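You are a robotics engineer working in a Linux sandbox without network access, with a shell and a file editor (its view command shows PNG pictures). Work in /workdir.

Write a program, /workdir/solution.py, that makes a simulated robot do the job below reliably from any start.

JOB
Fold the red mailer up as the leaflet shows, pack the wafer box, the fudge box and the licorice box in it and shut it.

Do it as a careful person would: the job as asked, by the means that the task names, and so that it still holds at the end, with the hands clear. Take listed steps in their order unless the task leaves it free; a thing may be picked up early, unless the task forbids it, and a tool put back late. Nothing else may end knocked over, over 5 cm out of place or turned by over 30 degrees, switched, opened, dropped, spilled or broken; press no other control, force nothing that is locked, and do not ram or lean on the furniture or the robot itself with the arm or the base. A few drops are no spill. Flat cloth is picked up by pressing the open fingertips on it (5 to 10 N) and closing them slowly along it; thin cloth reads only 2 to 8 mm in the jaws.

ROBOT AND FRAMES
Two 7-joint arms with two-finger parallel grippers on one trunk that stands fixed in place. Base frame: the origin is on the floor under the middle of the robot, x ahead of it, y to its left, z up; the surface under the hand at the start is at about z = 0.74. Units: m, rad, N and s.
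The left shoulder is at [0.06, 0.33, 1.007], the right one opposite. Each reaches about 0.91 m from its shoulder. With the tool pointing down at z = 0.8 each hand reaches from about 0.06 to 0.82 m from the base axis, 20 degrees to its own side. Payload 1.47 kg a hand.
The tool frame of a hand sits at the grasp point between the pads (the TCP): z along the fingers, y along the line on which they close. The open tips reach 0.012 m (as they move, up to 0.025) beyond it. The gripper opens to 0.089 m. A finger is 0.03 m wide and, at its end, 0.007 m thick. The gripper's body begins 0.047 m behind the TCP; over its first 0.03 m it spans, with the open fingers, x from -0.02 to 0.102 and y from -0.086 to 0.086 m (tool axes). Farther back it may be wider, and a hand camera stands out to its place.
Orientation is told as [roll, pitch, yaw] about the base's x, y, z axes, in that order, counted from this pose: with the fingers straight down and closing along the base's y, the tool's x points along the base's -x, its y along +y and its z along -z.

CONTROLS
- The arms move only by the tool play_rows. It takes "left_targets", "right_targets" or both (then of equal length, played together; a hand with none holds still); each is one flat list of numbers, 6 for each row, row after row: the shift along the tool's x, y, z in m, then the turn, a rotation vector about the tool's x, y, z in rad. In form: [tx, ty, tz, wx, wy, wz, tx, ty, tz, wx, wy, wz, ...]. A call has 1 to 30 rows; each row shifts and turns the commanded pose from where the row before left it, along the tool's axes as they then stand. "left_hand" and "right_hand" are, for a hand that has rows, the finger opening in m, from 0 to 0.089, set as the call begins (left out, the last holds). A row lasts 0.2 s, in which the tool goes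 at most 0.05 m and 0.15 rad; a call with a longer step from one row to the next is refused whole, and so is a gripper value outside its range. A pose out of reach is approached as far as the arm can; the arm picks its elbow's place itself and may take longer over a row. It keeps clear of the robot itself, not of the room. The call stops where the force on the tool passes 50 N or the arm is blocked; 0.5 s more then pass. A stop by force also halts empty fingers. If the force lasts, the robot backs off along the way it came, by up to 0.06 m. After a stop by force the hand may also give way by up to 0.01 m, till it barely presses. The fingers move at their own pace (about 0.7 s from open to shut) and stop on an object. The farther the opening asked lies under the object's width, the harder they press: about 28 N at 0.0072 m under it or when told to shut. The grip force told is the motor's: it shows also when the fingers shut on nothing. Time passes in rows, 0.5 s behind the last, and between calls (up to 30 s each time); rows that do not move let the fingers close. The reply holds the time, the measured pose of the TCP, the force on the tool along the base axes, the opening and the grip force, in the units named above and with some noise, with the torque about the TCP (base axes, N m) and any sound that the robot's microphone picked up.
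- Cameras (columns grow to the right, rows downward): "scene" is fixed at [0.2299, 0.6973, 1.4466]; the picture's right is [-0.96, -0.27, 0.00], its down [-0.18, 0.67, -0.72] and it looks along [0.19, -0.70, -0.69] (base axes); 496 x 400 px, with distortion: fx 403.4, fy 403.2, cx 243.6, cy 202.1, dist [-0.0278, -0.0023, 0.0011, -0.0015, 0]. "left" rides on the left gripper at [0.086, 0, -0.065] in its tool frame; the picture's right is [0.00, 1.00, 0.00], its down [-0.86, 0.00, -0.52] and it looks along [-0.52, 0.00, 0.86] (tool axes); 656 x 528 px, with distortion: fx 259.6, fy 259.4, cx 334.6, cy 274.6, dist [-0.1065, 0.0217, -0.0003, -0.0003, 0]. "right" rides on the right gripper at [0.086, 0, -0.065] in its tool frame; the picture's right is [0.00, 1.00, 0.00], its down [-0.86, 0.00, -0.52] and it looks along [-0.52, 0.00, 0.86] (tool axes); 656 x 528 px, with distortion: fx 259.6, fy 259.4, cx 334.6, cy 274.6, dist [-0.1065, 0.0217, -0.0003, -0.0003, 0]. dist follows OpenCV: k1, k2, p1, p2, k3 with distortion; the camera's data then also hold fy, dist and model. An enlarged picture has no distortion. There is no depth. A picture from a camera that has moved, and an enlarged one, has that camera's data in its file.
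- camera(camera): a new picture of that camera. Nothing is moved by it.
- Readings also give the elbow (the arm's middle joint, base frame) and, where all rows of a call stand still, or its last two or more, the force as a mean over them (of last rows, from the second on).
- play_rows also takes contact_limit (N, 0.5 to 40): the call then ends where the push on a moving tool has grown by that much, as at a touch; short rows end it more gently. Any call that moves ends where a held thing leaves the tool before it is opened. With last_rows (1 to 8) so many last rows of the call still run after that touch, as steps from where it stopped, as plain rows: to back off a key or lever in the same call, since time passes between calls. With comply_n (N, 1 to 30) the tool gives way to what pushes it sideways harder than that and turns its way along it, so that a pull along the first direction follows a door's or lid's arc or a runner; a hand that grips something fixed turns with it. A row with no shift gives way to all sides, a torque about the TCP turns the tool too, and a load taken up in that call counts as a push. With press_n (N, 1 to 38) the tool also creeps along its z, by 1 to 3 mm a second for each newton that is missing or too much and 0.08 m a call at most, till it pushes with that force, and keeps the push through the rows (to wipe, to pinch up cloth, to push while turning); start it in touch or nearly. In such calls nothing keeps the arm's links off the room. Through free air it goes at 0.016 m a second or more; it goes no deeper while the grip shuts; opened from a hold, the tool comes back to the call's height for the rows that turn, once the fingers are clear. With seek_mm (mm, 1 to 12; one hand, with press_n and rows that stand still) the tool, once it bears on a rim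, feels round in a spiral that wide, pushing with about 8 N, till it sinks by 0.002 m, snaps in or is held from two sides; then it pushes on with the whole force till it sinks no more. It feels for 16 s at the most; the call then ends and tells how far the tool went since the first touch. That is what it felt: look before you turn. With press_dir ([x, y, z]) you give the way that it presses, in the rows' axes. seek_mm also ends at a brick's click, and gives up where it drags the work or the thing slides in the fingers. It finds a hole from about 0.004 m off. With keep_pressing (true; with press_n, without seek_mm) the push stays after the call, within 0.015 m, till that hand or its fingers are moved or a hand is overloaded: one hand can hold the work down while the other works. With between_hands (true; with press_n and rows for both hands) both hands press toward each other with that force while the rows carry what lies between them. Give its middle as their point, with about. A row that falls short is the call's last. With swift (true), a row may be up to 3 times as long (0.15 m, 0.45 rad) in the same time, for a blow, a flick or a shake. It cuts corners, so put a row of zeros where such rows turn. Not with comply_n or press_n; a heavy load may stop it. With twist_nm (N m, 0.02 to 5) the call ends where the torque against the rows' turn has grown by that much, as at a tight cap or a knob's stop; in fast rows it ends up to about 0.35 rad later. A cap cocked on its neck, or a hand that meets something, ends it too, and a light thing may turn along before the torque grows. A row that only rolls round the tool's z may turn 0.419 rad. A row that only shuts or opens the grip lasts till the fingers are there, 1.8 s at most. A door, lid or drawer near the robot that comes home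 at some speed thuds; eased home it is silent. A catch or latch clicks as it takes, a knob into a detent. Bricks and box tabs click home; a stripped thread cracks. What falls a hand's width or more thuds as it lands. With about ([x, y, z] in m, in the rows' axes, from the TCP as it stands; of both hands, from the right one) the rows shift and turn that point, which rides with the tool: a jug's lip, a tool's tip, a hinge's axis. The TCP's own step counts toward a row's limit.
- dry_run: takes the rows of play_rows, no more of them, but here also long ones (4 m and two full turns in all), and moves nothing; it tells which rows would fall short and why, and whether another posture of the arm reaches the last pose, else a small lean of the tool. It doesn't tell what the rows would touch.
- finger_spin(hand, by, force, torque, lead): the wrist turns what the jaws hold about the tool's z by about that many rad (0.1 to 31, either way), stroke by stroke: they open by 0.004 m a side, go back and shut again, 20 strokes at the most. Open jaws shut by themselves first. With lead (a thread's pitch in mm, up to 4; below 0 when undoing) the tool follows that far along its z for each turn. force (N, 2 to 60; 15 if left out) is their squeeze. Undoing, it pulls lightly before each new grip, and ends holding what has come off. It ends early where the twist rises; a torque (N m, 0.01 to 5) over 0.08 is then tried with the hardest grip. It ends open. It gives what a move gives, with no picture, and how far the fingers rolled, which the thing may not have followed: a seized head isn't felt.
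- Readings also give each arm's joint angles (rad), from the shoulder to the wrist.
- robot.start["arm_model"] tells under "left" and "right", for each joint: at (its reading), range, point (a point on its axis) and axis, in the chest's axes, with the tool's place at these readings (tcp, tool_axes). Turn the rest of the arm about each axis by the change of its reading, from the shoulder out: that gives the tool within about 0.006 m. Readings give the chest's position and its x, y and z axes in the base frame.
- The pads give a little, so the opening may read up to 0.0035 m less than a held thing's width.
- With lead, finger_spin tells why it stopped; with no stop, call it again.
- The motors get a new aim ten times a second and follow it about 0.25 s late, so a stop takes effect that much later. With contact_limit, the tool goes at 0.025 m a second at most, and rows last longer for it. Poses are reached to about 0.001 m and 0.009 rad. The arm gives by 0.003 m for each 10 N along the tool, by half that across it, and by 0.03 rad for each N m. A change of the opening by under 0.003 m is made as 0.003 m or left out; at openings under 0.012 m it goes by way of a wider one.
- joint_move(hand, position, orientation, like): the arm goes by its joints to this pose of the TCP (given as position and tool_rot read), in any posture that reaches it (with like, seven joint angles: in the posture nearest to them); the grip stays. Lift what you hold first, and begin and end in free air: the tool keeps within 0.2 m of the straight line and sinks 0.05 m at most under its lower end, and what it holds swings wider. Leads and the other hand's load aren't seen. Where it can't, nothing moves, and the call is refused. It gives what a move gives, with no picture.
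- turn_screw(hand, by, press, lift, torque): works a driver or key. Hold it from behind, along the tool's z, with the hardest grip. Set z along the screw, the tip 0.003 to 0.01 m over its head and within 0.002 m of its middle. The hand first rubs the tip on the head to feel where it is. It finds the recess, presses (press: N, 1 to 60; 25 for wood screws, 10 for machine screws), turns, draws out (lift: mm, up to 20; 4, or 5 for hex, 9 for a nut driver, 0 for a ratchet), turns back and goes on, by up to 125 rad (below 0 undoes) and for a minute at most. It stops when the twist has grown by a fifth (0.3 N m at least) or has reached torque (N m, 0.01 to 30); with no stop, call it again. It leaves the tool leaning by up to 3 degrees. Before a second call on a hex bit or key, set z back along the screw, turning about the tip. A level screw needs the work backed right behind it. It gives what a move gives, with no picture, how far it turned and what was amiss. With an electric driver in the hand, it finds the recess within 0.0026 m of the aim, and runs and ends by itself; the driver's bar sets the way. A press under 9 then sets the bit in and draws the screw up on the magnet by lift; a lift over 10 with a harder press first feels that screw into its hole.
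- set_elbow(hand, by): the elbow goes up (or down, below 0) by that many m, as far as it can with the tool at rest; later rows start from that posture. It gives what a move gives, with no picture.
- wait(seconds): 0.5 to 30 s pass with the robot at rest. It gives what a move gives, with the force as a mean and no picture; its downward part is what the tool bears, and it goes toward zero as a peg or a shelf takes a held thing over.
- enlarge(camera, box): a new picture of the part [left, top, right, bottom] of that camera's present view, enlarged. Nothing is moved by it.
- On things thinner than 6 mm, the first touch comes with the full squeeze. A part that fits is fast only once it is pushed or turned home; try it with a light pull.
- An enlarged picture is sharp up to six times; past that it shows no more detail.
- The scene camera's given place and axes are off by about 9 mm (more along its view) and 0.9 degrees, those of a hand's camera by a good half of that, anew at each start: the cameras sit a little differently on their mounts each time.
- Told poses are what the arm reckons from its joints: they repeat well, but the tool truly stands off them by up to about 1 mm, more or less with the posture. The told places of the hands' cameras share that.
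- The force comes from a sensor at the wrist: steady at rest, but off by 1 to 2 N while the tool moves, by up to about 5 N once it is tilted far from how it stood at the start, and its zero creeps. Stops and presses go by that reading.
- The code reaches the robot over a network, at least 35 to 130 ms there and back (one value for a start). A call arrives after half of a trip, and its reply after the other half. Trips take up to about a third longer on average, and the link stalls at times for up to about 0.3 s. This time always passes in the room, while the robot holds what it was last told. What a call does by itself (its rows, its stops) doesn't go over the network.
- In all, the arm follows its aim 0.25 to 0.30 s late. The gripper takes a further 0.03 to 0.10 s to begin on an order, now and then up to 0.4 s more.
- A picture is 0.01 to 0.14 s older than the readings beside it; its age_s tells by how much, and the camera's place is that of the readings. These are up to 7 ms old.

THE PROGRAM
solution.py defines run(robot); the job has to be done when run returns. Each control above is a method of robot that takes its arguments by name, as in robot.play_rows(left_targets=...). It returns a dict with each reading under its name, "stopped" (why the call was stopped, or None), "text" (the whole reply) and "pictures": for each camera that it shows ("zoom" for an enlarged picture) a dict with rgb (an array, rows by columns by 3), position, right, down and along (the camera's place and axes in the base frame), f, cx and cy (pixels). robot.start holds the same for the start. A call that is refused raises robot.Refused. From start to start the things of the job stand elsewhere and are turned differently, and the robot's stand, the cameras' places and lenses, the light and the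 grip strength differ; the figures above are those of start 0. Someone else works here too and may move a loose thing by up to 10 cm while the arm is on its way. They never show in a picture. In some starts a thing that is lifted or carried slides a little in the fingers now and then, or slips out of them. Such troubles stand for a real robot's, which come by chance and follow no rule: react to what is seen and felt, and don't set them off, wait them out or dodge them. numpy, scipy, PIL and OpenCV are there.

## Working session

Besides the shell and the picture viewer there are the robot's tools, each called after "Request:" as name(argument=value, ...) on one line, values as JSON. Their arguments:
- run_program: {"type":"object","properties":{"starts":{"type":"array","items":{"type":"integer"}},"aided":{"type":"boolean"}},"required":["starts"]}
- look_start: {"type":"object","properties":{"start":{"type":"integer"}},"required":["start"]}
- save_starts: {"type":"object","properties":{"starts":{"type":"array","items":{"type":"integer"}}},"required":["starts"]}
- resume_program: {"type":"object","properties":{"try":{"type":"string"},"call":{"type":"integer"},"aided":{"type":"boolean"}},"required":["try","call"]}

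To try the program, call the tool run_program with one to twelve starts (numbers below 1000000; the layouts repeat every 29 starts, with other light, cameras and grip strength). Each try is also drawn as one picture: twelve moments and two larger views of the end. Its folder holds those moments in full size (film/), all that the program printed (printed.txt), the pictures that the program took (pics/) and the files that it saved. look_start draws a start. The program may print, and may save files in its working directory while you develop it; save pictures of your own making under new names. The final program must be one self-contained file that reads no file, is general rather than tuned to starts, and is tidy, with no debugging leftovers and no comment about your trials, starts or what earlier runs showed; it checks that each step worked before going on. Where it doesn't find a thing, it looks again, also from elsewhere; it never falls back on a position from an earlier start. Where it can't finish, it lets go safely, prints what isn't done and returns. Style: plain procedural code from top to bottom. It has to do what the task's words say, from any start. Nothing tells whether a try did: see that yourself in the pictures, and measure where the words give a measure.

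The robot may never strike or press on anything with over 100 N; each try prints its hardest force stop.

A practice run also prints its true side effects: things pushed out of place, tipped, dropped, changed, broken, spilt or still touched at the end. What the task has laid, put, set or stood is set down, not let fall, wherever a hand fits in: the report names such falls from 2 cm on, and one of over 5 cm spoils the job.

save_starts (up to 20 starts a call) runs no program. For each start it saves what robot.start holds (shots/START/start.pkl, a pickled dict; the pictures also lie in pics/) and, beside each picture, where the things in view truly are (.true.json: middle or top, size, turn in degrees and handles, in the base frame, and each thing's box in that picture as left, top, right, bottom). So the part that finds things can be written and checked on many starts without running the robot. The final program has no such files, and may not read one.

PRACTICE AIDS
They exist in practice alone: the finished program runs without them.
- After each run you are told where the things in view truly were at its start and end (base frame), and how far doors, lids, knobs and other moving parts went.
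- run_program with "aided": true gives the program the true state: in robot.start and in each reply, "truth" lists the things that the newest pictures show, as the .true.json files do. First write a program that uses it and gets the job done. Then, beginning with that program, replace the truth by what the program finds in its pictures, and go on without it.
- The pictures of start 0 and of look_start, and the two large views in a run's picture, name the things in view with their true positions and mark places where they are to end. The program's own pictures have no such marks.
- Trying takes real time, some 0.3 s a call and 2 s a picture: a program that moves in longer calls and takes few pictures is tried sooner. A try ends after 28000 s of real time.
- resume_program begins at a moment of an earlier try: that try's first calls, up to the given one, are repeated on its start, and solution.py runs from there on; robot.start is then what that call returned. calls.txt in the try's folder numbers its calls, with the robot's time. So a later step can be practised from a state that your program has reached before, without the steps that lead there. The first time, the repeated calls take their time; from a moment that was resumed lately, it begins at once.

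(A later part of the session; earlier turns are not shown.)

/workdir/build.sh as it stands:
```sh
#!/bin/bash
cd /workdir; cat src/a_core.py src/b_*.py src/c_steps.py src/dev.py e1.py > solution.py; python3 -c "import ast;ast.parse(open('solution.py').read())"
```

```bash
cd /workdir && cat src/c_steps.py | head -330
```

```text
# ---------------------------------------------------------------- sliding the mailer

def room(place, x_low, x_high, reach):
    """How far the mailer at `place` stays inside its limits and off the boxes and the board round them."""
    gaps = [place[0] - x_low, x_high - place[0]]
    for box in S['boxes'].values():
        u, v, _ = turn(z=-place[2]) @ [box[0] - place[0], box[1] - place[1], 0]
        for low, high in (((-53, -230), (53, 0)), ((-15, -reach), (15, 0)), ((-114, -137), (214, 0))):
            gaps.append(np.hypot(*(np.clip((u, v), low, high) - (u, v))) - 80)
    return min(gaps)


def slide_to(best, x_low, x_high, reach=230):
    """Slide the mailer, under the left hand's spread fingers, to a free place near best = (x, y, yaw)."""
    x_high = max(x_high, x_low + 20)
    places = [np.array([x, y, yaw]) for x in np.linspace(x_low + 10, x_high - 10, 7) for y in range(140, 300, 10) for yaw in range(-15, 11, 5)]
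    goal = min(places, key=lambda place: np.linalg.norm((place - best) / (40, 40, 10)) + max(0, 9 - room(place, x_low, x_high, reach)))

    def way():
        """The fingers slip a little, and turn the mailer only while it slides, so a turn makes a detour."""
        miss = goal - S['place']
        miss = miss / max(1, np.hypot(*miss[:2]) / 110, abs(miss[2]) / 30)
        shift = turn(z=-S['place'][2]) @ [miss[0], miss[1], 0] * (1.1 + 5 / max(5, np.hypot(*miss[:2])))
        detour = np.clip(2.5 * abs(miss[2]) - np.hypot(*miss[:2]) / 3, 0, 50)
        return [np.array([shift[0], shift[1], 1.1 * miss[2]]) * part + [0, detour * sin(180 * part), 0] for part in np.linspace(0, 1, 7)[1:]]
    for tries in range(8):
        miss, spare = goal - S['place'], tries or 6
        if np.hypot(*miss[:2]) < 23 + 2 * spare and abs(miss[2]) < 5 + spare / 2 and room(S['place'], x_low, x_high, reach) > -spare:
            withdraw(LEFT)
            return
        overhangs = S['fold']['front'] < 30 and S['place'][0] - 190 * sin(S['place'][2]) < S['table'][0] + 55
        pin(LEFT, 0, 60 if overhangs else 190, aim(90), spread=74, newtons=20, then=way())
        start, places = shifted(LEFT), way()
        move(LEFT, [carried(place, start) for place in places], step=7, press_n=20)
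        note('slid', LEFT)
        S['place'] = S['place'] + 0.88 * turn(z=S['place'][2]) @ places[-1]
        rise(LEFT)
        look(LEFT)
    raise RuntimeError('the mailer would not slide to the working place')


# ---------------------------------------------------------------- folding

def peel(hand, edge, facing, radius, push, start, top):
    """Lift a panel off the table by its free edge: push against the edge and go up round the crease.

    `edge` is the point in the flat blank, `facing` the edge's direction, `radius` its distance from the
    crease and `start` the crease's present angle. True if the edge still bears on the finger at `top`.
    """
    outward, back, rotation = turn(z=facing)[:, 0], turn(z=90 * round(facing / 90))[:, 0], turn(z=facing) @ aim(0, -2)
    at = lambda out, z, a=0: tip_at(*[*edge, z + radius * sin(a)] + out * outward - radius * (1 - cos(a)) * back, rotation, edge=1)
    if start > 24:
        move(hand, [at(15, -14, start)] + [at(-2, -14, a) for a in np.linspace(start, max(start, top), 4)], step=8)
        return True
    move(hand, [at(8, 40), at(6, 8)])
    touch(hand, at(6, -6), 2)
    floor = tip_now(hand, 1)[2] - min(8, radius * sin(start))
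    move(hand, [at(6, floor + 0.8, start)])
    if touch(hand, at(-10, floor + 0.8, start), 3, step=1):
        out = (to_mailer(measured(hand))[0] - at(0, 0, start)[0]) @ outward + 0.5
        move(hand, [at(out + 0.5, floor + 0.8, start), at(out, floor - 2, start)])
        arc = [to_world(at(out, floor - 2, start + (top - start) * part ** 1.3)) for part in np.linspace(0, 1, top // 2 - 1)]
        for rows in (arc[:1] * 13 + arc[:17], arc[17:]):
            if rows:
                play(hand, rows, press_n=push, press_dir=[float(x) for x in rotation.T @ -outward])
                S['target'][hand] = rows[-1]
            if force(hand) @ outward < 1.2:
                break
        note('peel out %.1f floor %.1f' % (out, floor), hand)
        S['target'][hand] = measured(hand)
    return force(hand) @ outward > 1.2


def lift_edge(hand, edge, facing, radius, push, crease, top):
    """Peel a panel till it stays off the table, then once more with the fingers well under its edge."""
    outward = turn(z=facing)[:, 0]
    for _ in range(8):
        start = max(S['fold'][crease], 0)
        ajar = radius * sin(start) > 4.5
        if peel(hand, edge, facing, radius, push, start, top if ajar else 34) and ajar:
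            return
        move(hand, [shifted(hand, *20 * outward), raised(shifted(hand, *35 * outward), 90)], slack=40)
        S['target'][hand] = measured(hand)
        look(hand, crease)
    raise RuntimeError(f'the {crease} panel did not come off the table')


def fold_front_wall():
    near, far = S['table']
    slide_to((470, 170, 0), near + 135, min(far - 285, 560))
    pin(LEFT, 15, -20, aim(180, 10, 35), newtons=28, brace=-10)
    over = [edge_at(180, 51.5 + 48 * cos(a) + 1.5 * sin(a), 68, 1.5 + 48 * sin(a) - 1.5 * cos(a), (a - 90) / 2)
            for a in range(90, 154, 7)]
    approach(RIGHT, [edge_at(180, 120, 20, z, -2) for z in (40, 0)] + over)
    lift_edge(RIGHT, (-114, -20), 180, 62.5, 13, 'front', 54)
    move(RIGHT, [shifted(RIGHT, du=20, dz=4)], step=5, slack=40)
    note('front up', RIGHT)
    keep_up(LEFT)
    S['target'][RIGHT] = measured(RIGHT)
    move(RIGHT, over)
    note('front over', RIGHT)
    wait(15)
    move(RIGHT, over[::-1] + [edge_at(180, 72, 68, 52, 0), edge_at(180, 82, 68, 120, 0)])
    S['fold'].update({'front': 87, 'left front ear': -15, 'right front ear': -15})


def start_back_wall():
    """Raise the back wall by the rear edge of a lid wing; farther out, the lid's crease would give first."""
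    at = lambda a, under, lean: tip_at(53 + 144 * cos(a), 115, 144 * sin(a) - under, aim(19, 0, lean), edge=1)
    up = [at(42, 8, 0), at(52, 9, 5), at(62, 10, 12), at(74, 12, 15), at(86, 12, 15)]
    near, far = S['table']
    slide_to((470, 170, 0), near + 60, min(far - 285, 495), reach=267 if far > 760 else 230)
    pin(RIGHT, 0, 45, aim(0, -8, -20), newtons=23)
    approach(LEFT, [at(0, -40, 0), at(0, 0, 0)] + up)
    lift_edge(LEFT, (195.7, 115), 19, 144, 9, 'back', 34)
    move(LEFT, up, step=10, slack=40)
    note('back up', LEFT)
    wait(3)
    move(LEFT, [shifted(LEFT, du=15, dv=50), shifted(LEFT, du=15, dv=110, dz=40)], slack=40)
    S['fold']['back'] = 35


def fold_back_wall():
    """Swing the half raised lid over by its end, then press the back wall well past upright."""
    def by_end(a, dz=0):
        radius, under = 219 - np.interp(a, [90, 140], [0, 25]), np.interp(a, [90, 140], [20, 0])
        return edge_at(0, 51.5 + radius * cos(a), -45, radius * sin(a) - under + dz, np.interp(a, [40, 80], [-10, -1]) - dz / 5)
    on_lid = lambda r, a: edge_at(0, 51.5 + r * cos(a) + 1.5 * sin(a), -45, 1.5 + r * sin(a) - 1.5 * cos(a), 22)
    over = [on_lid(190, 135), on_lid(140, 134), on_lid(75, 138), on_lid(75, 149)]
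    pin(RIGHT, 0.4 * S['fold']['floor'], -195, aim(90, 0, -10), spread=50)
    start = S['fold']['back'] - 9
    swing = [by_end(a) for a in np.linspace(start, 135, 14)]
    approach(LEFT, [by_end(start, 60)] + swing + over)
    move(LEFT, swing, step=12)
    note('back 135', LEFT)
    move(LEFT, over, step=12)
    note('back over', LEFT)
    wait(15)
    move(LEFT, [on_lid(80, 130), on_lid(190, 125), on_lid(260, 120)], step=20)
    S['fold'].update({'back': 86, 'left back ear': -8, 'right back ear': -8})


def slide_for_sides():
    near, far = S['table']
    slide_to((500, 170, 0), max(near + 60, 455), min(far - 175, 530), reach=267)


def pin_floor(hand):
    pin(hand, 0, 48 * SIDE[hand], aim(8 * SIDE[hand], -6, 8 * SIDE[hand]))


def fold_ear(hand, end):
    """Take the wall (end: 1 back, -1 front) between the fingers from the side, so that one folds its ear in."""
    sg = SIDE[hand]

    def at(inward, v, width, dz=0):
        rotation = aim(90 * sg, 0, sg * np.interp(v, [90, 122], [62, 56])) @ turn(z=10 * sg if end > 0 else 0)
        return tip_at(end * (53.5 - inward + width / 2), sg * v, 38 + dz, rotation, width, 1)
    push = [at(10, 120, 46), at(26, 108, 46), at(33, 90, 46), at(33, 83, 46)]
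    approach(hand, [at(-40, 165, 46, 25), at(-40, 122, 46)] + push + [at(10.5, 64, 10)], grip=46)
    move(hand, [at(-40, 122, 46)])
    move(hand, push, step=8)
    for width, v in ((33, 72), (25, 66), (17, 64), (10, 64)):
        move(hand, [at(width + 0.5, v, width)] * 2, grip=width)
    wait(3)
    note('ear', hand)
    move(hand, [at(26, 72, 32), at(32, 85, 32), at(32, 110, 32), at(32, 165, 32, 25), at(32, 200, 32, 60)], step=12, grip=32)
    S['fold'][f"{hand} {'back' if end > 0 else 'front'} ear"] = 96


def fold_ears(hand):
    ears = {f'{hand} back ear': 1, f'{hand} front ear': -1}
    slide_for_sides()
    pin_floor(OTHER[hand])
    for name, end in ears.items():
        if S['fold'][name] < 70:
            fold_ear(hand, end)
    move(hand, [tip_at(0, 200 * SIDE[hand], 100, aim(90 * SIDE[hand], 0, 56 * SIDE[hand]))])
    shot = next(shot for shot in look(hand) if shot['camera'] == hand)
    S['fold'].update({name: ear_angle(shot, name) for name in ears})
    if min(S['fold'][name] for name in ears) < 70:
        raise RuntimeError(f'a {hand} ear did not stay in')


def raise_side(hand):
    """Peel the side flap up by its tab, which creases the inner wall, then swing the outer wall up."""
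    sg = SIDE[hand]
    at = lambda v, z, lean, u=0: edge_at(90 * sg, v, -sg * u, z, lean)
    under = [at(200, 49, 2), at(184, 48, 2), at(166, 44, 2), at(186, 42, 30, -8), at(184, 40, 60, -8)]
    up = [at(93.4 + 102 * cos(a), 1.5 + 102 * sin(a), 62, -16) for a in range(30, 106, 15)]
    away = [at(100, 135, 62, -16), at(215, 150, 62, -16), at(240, 200, 25, -16)]
    if hand == LEFT:
        slide_for_sides()
    pin_floor(OTHER[hand])
    approach(hand, [at(233, 40, -2), at(233, 0, -2)] + under + up + away)
    lift_edge(hand, (0, 227 * sg), 90 * sg, 64, 14, f'{hand} inner', 40)
    move(hand, under, step=8, slack=40)
    move(hand, up, step=14, slack=40)
    note('side up', hand)
    wait(3)
    move(hand, away, slack=40)
    S['fold'].update({f'{hand} outer': 48, f'{hand} top': 8, f'{hand} inner': 32})


def roll_side(hand):
    """Take the raised side between the fingers, fold its inner wall down and press the tab home."""
    sg = SIDE[hand]

    def at(width, v, z, tilt=0):
        rotation = aim(180, -np.interp(z, [35, 56], [38, 42]), sg * tilt)
        return tip_at(np.interp(z, [35, 56], [17, 5]), sg * (v + width / 2), z, rotation, width)
    stages = [(54, [(190, 150), (185, 90), (100, 104), (66, 104), (52, 92), (48, 76), (48, 56)]),
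              (44, [(52, 42)]), (30, [(66, 34)]), (18, [(78, 31)] * 2)]
    if S['fold'][f'{hand} inner'] > 55:
        v = 55 + 63 * cos(S['fold'][f'{hand} outer'])
        stages[0] = 54, [(v, 130, 25), (v, 68, 25), (65, 70, 25), (48, 56)]
    if S['fold'][f'{OTHER[hand]} outer'] > 75:
        pin_rim(OTHER[hand])
    else:
        pin_floor(OTHER[hand])
    approach(hand, [at(width, *point) for width, way in stages for point in way], grip=stages[0][0])
    for width, way in stages:
        move(hand, [at(width, *point) for point in way], step=10, grip=width)
    clicked = S['clicks'] = 0
    for width, most in D.get('cycles', ((9, 30), (6, 38), (10, 38), (7, 42))):
        v = 85.5
        move(hand, [at(width, v, 30)] * 4, grip=width, slack=45)
        for z in range(24, -20, -2):
            move(hand, [at(width, v, z)], slack=45)
            v += np.clip(0.3 * (sg * force(hand)[1] - 2), 0, 1)
            clicked += S['clicks'] > 0
            if clicked > 3 or force(hand)[2] > (42 if clicked else most):
                break
        note('rolled z%d %s' % (z, clicked), hand)
        if clicked:
            break
    S['target'][hand] = measured(hand)
    set_grip(hand, 24)
    move(hand, [shifted(hand, du=-40, dz=70)], slack=40)
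    if not clicked:
        S['fold'].update({f'{hand} top': 36, f'{hand} inner': 74})
        raise RuntimeError(f'the {hand} tab did not click home')
    S['fold'].update({f'{hand} {name}': 90 for name in ('outer', 'top', 'inner', 'front ear', 'back ear')})


def pin_rim(hand):
    sg = SIDE[hand]
    pin(hand, -22, 103.4 * sg, aim(-90 * sg, 0, 15 * sg), spread=34, z=60, newtons=24)


def fold_wing(hand):
    """Take the upright lid between the fingers from the side, so that one folds its wing in."""
    sg = SIDE[hand]
    at = lambda inward, v, width, dz=0: tip_at(52.5 - inward + width / 2, sg * v, 132 + dz, aim(90 * sg, 0, 64 * sg), width, 1)
    push = [at(10, 118, 50), at(30, 102, 50), at(37, 82, 50), at(37, 75, 50)]
    pin_rim(OTHER[hand])
    approach(hand, [at(-25, 175, 50, 25), at(-25, 120, 50)] + push + [at(10.5, 56, 10)], grip=50)
    move(hand, [at(-25, 160, 50), at(-25, 120, 50)])
    move(hand, push, step=8)
    for width, v in ((35, 64), (25, 58), (17, 56), (10, 56)):
        move(hand, [at(width + 0.5, v, width)] * 2, grip=width)
    wait(3)
    note('wing', hand)
    move(hand, [at(26, 64, 32), at(32, 77, 32), at(32, 102, 32), at(32, 170, 32, 25), at(32, 200, 32, 40)], step=12, grip=32)
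    S['fold'][f'{hand} wing'] = 96


def fold_tuck():
    """Take the tuck flap from the side and roll it a little past square; it has to keep some spring to hold the lid."""
    at = lambda a, v: tip_at(52 - 34 * sin(a), v, 164.6 + 34 * cos(a), turn(y=-a) @ aim(-90, 0, 73), 10)
    roll = [at(a, 54) for a in np.linspace(0, 106, 8)]
    pin_rim(RIGHT)
    approach(LEFT, [at(0, 130)] + roll + [at(50, 130)], grip=40)
    move(LEFT, roll[:1], step=15)
    set_grip(LEFT, 6)
    move(LEFT, roll)
    note('tuck', LEFT)
    move(LEFT, [at(75, 54), at(52, 54)])
    set_grip(LEFT, 30)
    move(LEFT, [at(52, 130), at(52, 170)])
    S['fold']['tuck'] = 50


def shut_lid(hand):
    """Lead the lid down with its corner between the fingers, one holding the tuck flap in, then press it home."""
    sg = SIDE[hand]

    def inset(lid, lean, width):
        along, normal = np.array([sin(lid), -cos(lid)]), np.array([cos(lid), sin(lid)])
        flap = np.array([cos(lid + 116), sin(lid + 116)])
        return (1.5 + flap @ (width * np.array([cos(lean), sin(lean)]) - 1.5 * normal)) / (flap @ along)

    def at(lid, lean, width, back=None, du=0, dz=0):
        back = inset(lid, lean, width) if back is None else back
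        u = 51.5 - (100 - back) * sin(lid) + 1.5 * cos(lid) - width / 2 * cos(lean)
        z = 64.6 + (100 - back) * cos(lid) + 1.5 * sin(lid) - width / 2 * sin(lean)
        return tip_at(u + du, 15 * sg, z + dz, aim(-90 * sg, -lean), width)
    lead = [at(lid, max(0, lid - 32), 42) for lid in (0, 10, 20, 32, 45, 55, 60, 64, 68)]
    enter = [at(70, 18, 42, inset(68, 36, 42)), at(72, 0, 42, inset(68, 36, 42))]
    lower = [at(74, 0, 58, 36), at(76, 0, 58, 34), at(78, 0, 58, 32), at(84, 0, 58, 30)]
    pin_rim(OTHER[hand])
    approach(hand, [at(-3, 0, 48, dz=90)] + lead + enter + lower, grip=48)
    rotation, origin = panel_frames(S['fold'])['tuck']
    onto_flap = np.clip((rotation @ [253, 0, 0] + origin)[0] - 5.5, 10, 30)
    move(hand, [at(-3, 0, 48, du=onto_flap, dz=70)])
    move(hand, [at(-3, 0, 48, du=onto_flap, dz=32), at(-3, 0, 48, du=7, dz=16), at(-2, 0, 48)], step=6)
    note('onflap %.0f' % onto_flap, hand)
    if force(hand)[2] < 1.5:
        raise RuntimeError('the finger missed the tuck flap')
    move(hand, lead + enter, step=6, grip=42)
    note('entered', hand)
    move(hand, lower, step=6, grip=58)
    for lid in range(88, 100, 2):
        move(hand, [at(lid, 0, 58, 28)])
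        if force(hand)[2] > 10:
            break
    note('pressed', hand)
    wait(10)
    move(hand, [shifted(hand, dz=80)])
    S['fold'].update({'lid': 91, 'tuck': 89})


# ---------------------------------------------------------------- packing

def pick(name, by_ends=False):
    """Take a box, looking twice more on the way down. Near the mailer the camera keeps to the far side."""
    box = S['boxes'][name].copy()
    width, height = box[4 if by_ends else 5], box[6]
```

```bash
cd /workdir && cat src/c_steps.py | tail -n +331; cat src/d_run.py
```

```text
    over = lambda dz: to_mailer(carried((*box[:2], box[3] + side), tip_at(0, 0, box[2] + height / 2 - 10 + dz, aim(0, -18), width)))
    beside, shots, margins = by_mailer(box)[0][1] > -290, [], {}
    for side in (90, 270) if by_ends else (0, 180):
        if not beside or sin(box[3] + side - S['place'][2]) > -0.2:
            margins[side] = best_posture(RIGHT, [to_world(over(130)), to_world(over(0))])[1]
    side = max(margins, key=margins.get)
    swing_to(RIGHT, [over(260 if beside else 130), over(0)])
    for dz, grip in ((130, 88), (45, min(width + 22, 88))):
        move(RIGHT, [over(dz)], grip=grip)
        shots.append(take(RIGHT))
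        seen = find_box(shots, name)
        if seen is None or np.linalg.norm((seen - box)[:2]) > 15:
            raise RuntimeError(f'the {name} box had moved')
        box[:4] = *seen[:3], box[3] + wrap(seen[3] - box[3], 180)
    move(RIGHT, [over(30)])
    if touch(RIGHT, over(0), 5, step=4):
        raise RuntimeError(f'the fingers were stopped beside the {name} box')
    set_grip(RIGHT, width - 3, 6)
    S['taken from'] = to_world(over(0))
    move(RIGHT, [over(110)])
    note('picked ' + name, RIGHT)


def put_down(pose):
    """Set the held box down in the open, with the hand in about this pose."""
    swing_to(RIGHT, [raised(pose, 150), pose])
    move(RIGHT, [(pose[0] + [0, 0, 25], pose[1])])
    touch(RIGHT, (pose[0] - [0, 0, 3], pose[1]), 2)
    S['taken from'] = None
    set_grip(RIGHT, min(opening(RIGHT) + 12, 88))


def put_in(name, u, v, floor, yaw):
    """Carry the held box low over the side wall and lower it on its spot till it touches."""
    _, width, height = BOXES[name]['size']
    rotation = turn(0, -18 if yaw else 0) @ turn(z=yaw) @ aim(0, -18)
    at = lambda du, dv, z: tip_at(u + du, v + dv, z, rotation, width)
    low = floor + height - 10
    way = [at(-10, -230 - v, 125), at(-10, -180 - v, 90), at(-10, 0, 90), at(0, 0, 60), at(0, 0, low + 12)]
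    swing_to(RIGHT, way)
    look(RIGHT)
    move(RIGHT, way[:3])
    if move(RIGHT, way[3:], step=4, contact_limit=4) and tip_now(RIGHT)[2] > 51:
        raise RuntimeError(f'the {name} box did not go into the mailer')
    touch(RIGHT, at(0, 0, low - 4), 2, step=1)
    note('down ' + name, RIGHT)
    S['taken from'] = None
    move(RIGHT, [shifted(RIGHT, dz=1)] * 3, grip=width + 6)
    move(RIGHT, way[3:1:-1], step=15)
    move(RIGHT, way[:1])


def drag_box(box, shift):
    """Slide a box with the shut fingers on its top. One that stands on edge tips over."""
    here, inside = by_mailer(box)
    u, v = here + 5 * shift / np.linalg.norm(shift)
    u, yaws = (min(u, 10), [0]) if v > -200 else (u, [0, 180])
    points = [(u, min(v, -180), 100), (u, v, 100), (u, v, box[2] + box[6] / 2 + 35), (u, v, 10), (*(u, v) + shift, 20)]
    ways = [[tip_at(*point, turn(z=yaw) @ aim(0, -18), edge=1) for point in points] for yaw in yaws]
    way = max(ways, key=lambda way: best_posture(RIGHT, [to_world(pose) for pose in way])[1])
    if inside:
        pin_rim(LEFT)
    approach(RIGHT, way + way[:1])
    move(RIGHT, way[1:3])
    if not touch(RIGHT, way[3], 2):
        raise RuntimeError('the fingers missed the box')
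    move(RIGHT, [shifted(RIGHT)] * 3 + [shifted(RIGHT, *shift)], step=6, slack=40, press_n=5)
    note('dragged', RIGHT)
    move(RIGHT, [raised(shifted(RIGHT), 110), way[0]], slack=40)
    clear_hands()


def pack(name):
    """Bring a box to a free spot in the mailer from wherever it lies, also after a fall.

    Two boxes go side by side on the floor and the long one across them.
    """
    length, _, height = BOXES[name]['size']
    spots, open_spot = S['free spots'][:-1] or S['free spots'], np.array([-5, -230])
    for _ in range(7):
        shot, box = seek_box(name), S['boxes'][name]
        here, inside = by_mailer(box)
        nearest = min(spots, key=lambda spot: np.linalg.norm(spot[:2] - here))
        shift = (spots[-1][:2] if inside else open_spot) - here
        note('box %s %s %s' % (name, here, box[2:]))
        if box[6] > 30:
            across = turn(z=box[3] - S['place'][2])[:2, 1]
            drag_box(box, np.copysign(28, across @ shift) * across)
        elif inside and np.linalg.norm(nearest[:2] - here) < 13:
            S['free spots'].remove(nearest)
            return
        elif here[1] > -205:
            drag_box(box, shift)
        elif length < 75 and crowded(shot, box):
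            pick(name, by_ends=True)
            put_down(tip_at(*open_spot, height - 10, turn(z=90) @ aim(0, -18), length))
            box[:2] = to_world(([*open_spot, 0], DOWN))[0][:2]
        else:
            pick(name)
            put_in(name, *spots[0])
            box[:2] = to_world((spots[0][:3], DOWN))[0][:2]
    raise RuntimeError(f'the {name} box would not get to its spot')


# ---------------------------------------------------------------- the job

def clear_hands():
    """Put back a box that is still held, let go of the mailer and park both hands."""
    for _ in range(3):
        try:
            if S['taken from'] is not None:
                rise(RIGHT)
                put_down(to_mailer(S['taken from']))
            for hand in sorted(SIDE, key=lambda hand: -measured(hand)[0][2]):
                S['target'][hand] = measured(hand)
                if S['reading'][hand + '_gripper_force'] > 3 and 3 < opening(hand) < 70:
                    set_grip(hand, opening(hand) + 14)
                withdraw(hand)
            return
        except RuntimeError as trouble:
            print(f'Trying again: {trouble}.')
    raise RuntimeError('the hands could not be parked')


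def carry_out(action, arguments, angles):
    """Do a step and look at what came of it, again if need be. `angles`: the least that its creases must keep."""
    for _ in range(4):
        try:
            action(*arguments)
            finished = True
        except RuntimeError as trouble:
            print(f'Trying again: {trouble}.')
            finished = False
        clear_hands()
        look_round(angles)
        if (finished or angles) and all(S['fold'][name] >= least for name, least in angles.items()):
            return
    raise RuntimeError('four tries were not enough')


def begin(robot):
    start = robot.start
    S.update(robot=robot, reading=start, arm_model=start['arm_model'], chest=np.array(start['chest position']) * 1000 - TABLE,
             fold=dict.fromkeys(PANELS, 0.0), place=np.zeros(3), mount={camera: np.zeros(6) for camera in CAMERAS},
             clicks=0)
    S['free spots'] = [(5, 29, 3, 0), (5, -29, 3, 0), (0, 0, 25, 90)]
    S['target'], S['taken from'] = {hand: measured(hand) for hand in SIDE}, None


STEPS = [('fold up the front wall', fold_front_wall, (), {'front': 76}),
         ('lift the back wall', start_back_wall, (), {'back': 18}),
         ('fold up the back wall', fold_back_wall, (), {'back': 76}),
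         *[(f'fold in the {hand} ears', fold_ears, (hand,), {}) for hand in (RIGHT, LEFT)],
         *[(f'raise the {hand} side', raise_side, (hand,), {f'{hand} outer': 28}) for hand in (LEFT, RIGHT)],
         *[(f'roll the {hand} side in', roll_side, (hand,), {f'{hand} outer': 78}) for hand in (RIGHT, LEFT)],
         *[(f'pack the {name} box', pack, (name,), {}) for name in BOXES],
         ('fold the right wing', fold_wing, (RIGHT,), {'right wing': 75}),
         ('fold the tuck flap', fold_tuck, (), {'tuck': 30}),
         ('fold the left wing', fold_wing, (LEFT,), {'left wing': 75}),
         ('shut the lid', shut_lid, (LEFT,), {'lid': 80, 'tuck': 0})]


def run(robot):
    begin(robot)
    left_to_do = list(STEPS)
    try:
        survey()
        while left_to_do:
            carry_out(*left_to_do[0][1:])
            del left_to_do[0]
        print('The mailer is folded, packed and shut.')
    except (RuntimeError, robot.Refused) as trouble:
        print(f'Giving up: {trouble}. Not done: {", ".join(step[0] for step in left_to_do)}.')
        try:
            clear_hands()
        except (RuntimeError, robot.Refused) as trouble:
            print(f'The hands are not both parked: {trouble}.')
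```

```bash
cd /workdir && cat e1.py; cat tmp/ed.py; ls runs 2>/dev/null | tail -3; ls
```

```text
D['mute']=('pressed','peel','front','back','ear','side','stage','down','picked','wing','tuck','entered','seen','slid','onflap','rolled')
DROPS={}   # layout: {box: [v at which the fingers open...]}
DROPS[4]={'licorice':[-55],'fudge':[-92,-75],'wafer':[-100,-45]}
DROPS[11]={'licorice':[-95,-80],'fudge':[-118],'wafer':[-160,-70]}
def job():
    global put_in
    D['tag']='survey'; survey(); D['tag']=None; B=true_boxes()
    k=int(np.argmin(np.linalg.norm(np.array(LAY)-S['place'][:2],axis=1)))
    print('layout',k,'err',S['place']-true_place(),'table',[int(x) for x in S['table']],'boxes',[int(np.abs(S['boxes'][n][:3]-B[n][:3]).max()) if n in S['boxes'] and n in B else None for n in BOXES])
    plain=put_in
    def put_in(name,u,v,floor,yaw):
        todo=DROPS.get(k,{}).get(name)
        if not todo: return plain(name,u,v,floor,yaw)
        v=todo.pop(0); w=BOXES[name]['size'][1]; rotation=turn(0,-18 if yaw else 0)@turn(z=yaw)@aim(0,-18)
        way=[tip_at(u-10,a,b,rotation,w) for a,b in((-230,125),(-180,90),(v,90))]
        swing_to(RIGHT,way); move(RIGHT,way); print('DROP',name,v); move(RIGHT,[way[-1]]*3,grip=w+4)
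    for words,action,*step in STEPS:
        carry_out(action,*step)
    note('end')
def run(robot):
    def j():
        S['place']=np.zeros(3); job()
    dev_run(robot,j)
def sub(f,a,b,n=1):
    s=open(f).read(); assert s.count(a)>=1,(f,a); open(f,'w').write(s.replace(a,b) if n==0 else s.replace(a,b,n))
def func(f,name,new):
    import re
    s=open(f).read(); a=s.index('def %s('%name); m=re.search(r'\n\n\n(?=\S)',s[a:]); b=a+m.start() if m else len(s.rstrip('\n'))
    open(f,'w').write(s[:a]+new.strip('\n')+s[b:])
A,M,V,W,C=['/workdir/src/'+x for x in('a_core.py','b_model.py','b_vision.py','b_world.py','c_steps.py')]
092_start30
092_start33
092_start40
__pycache__
build.sh
ds.py
e1.py
final.sh
geo.py
kin.py
lib.py
lib0.py
lib1.py
mock.py
mont.py
off.py
pics
runs
shots
solution.py
src
start0
tmp
vis.py
```

```bash
cd /workdir && ./build.sh
```

```text
(no output)
```

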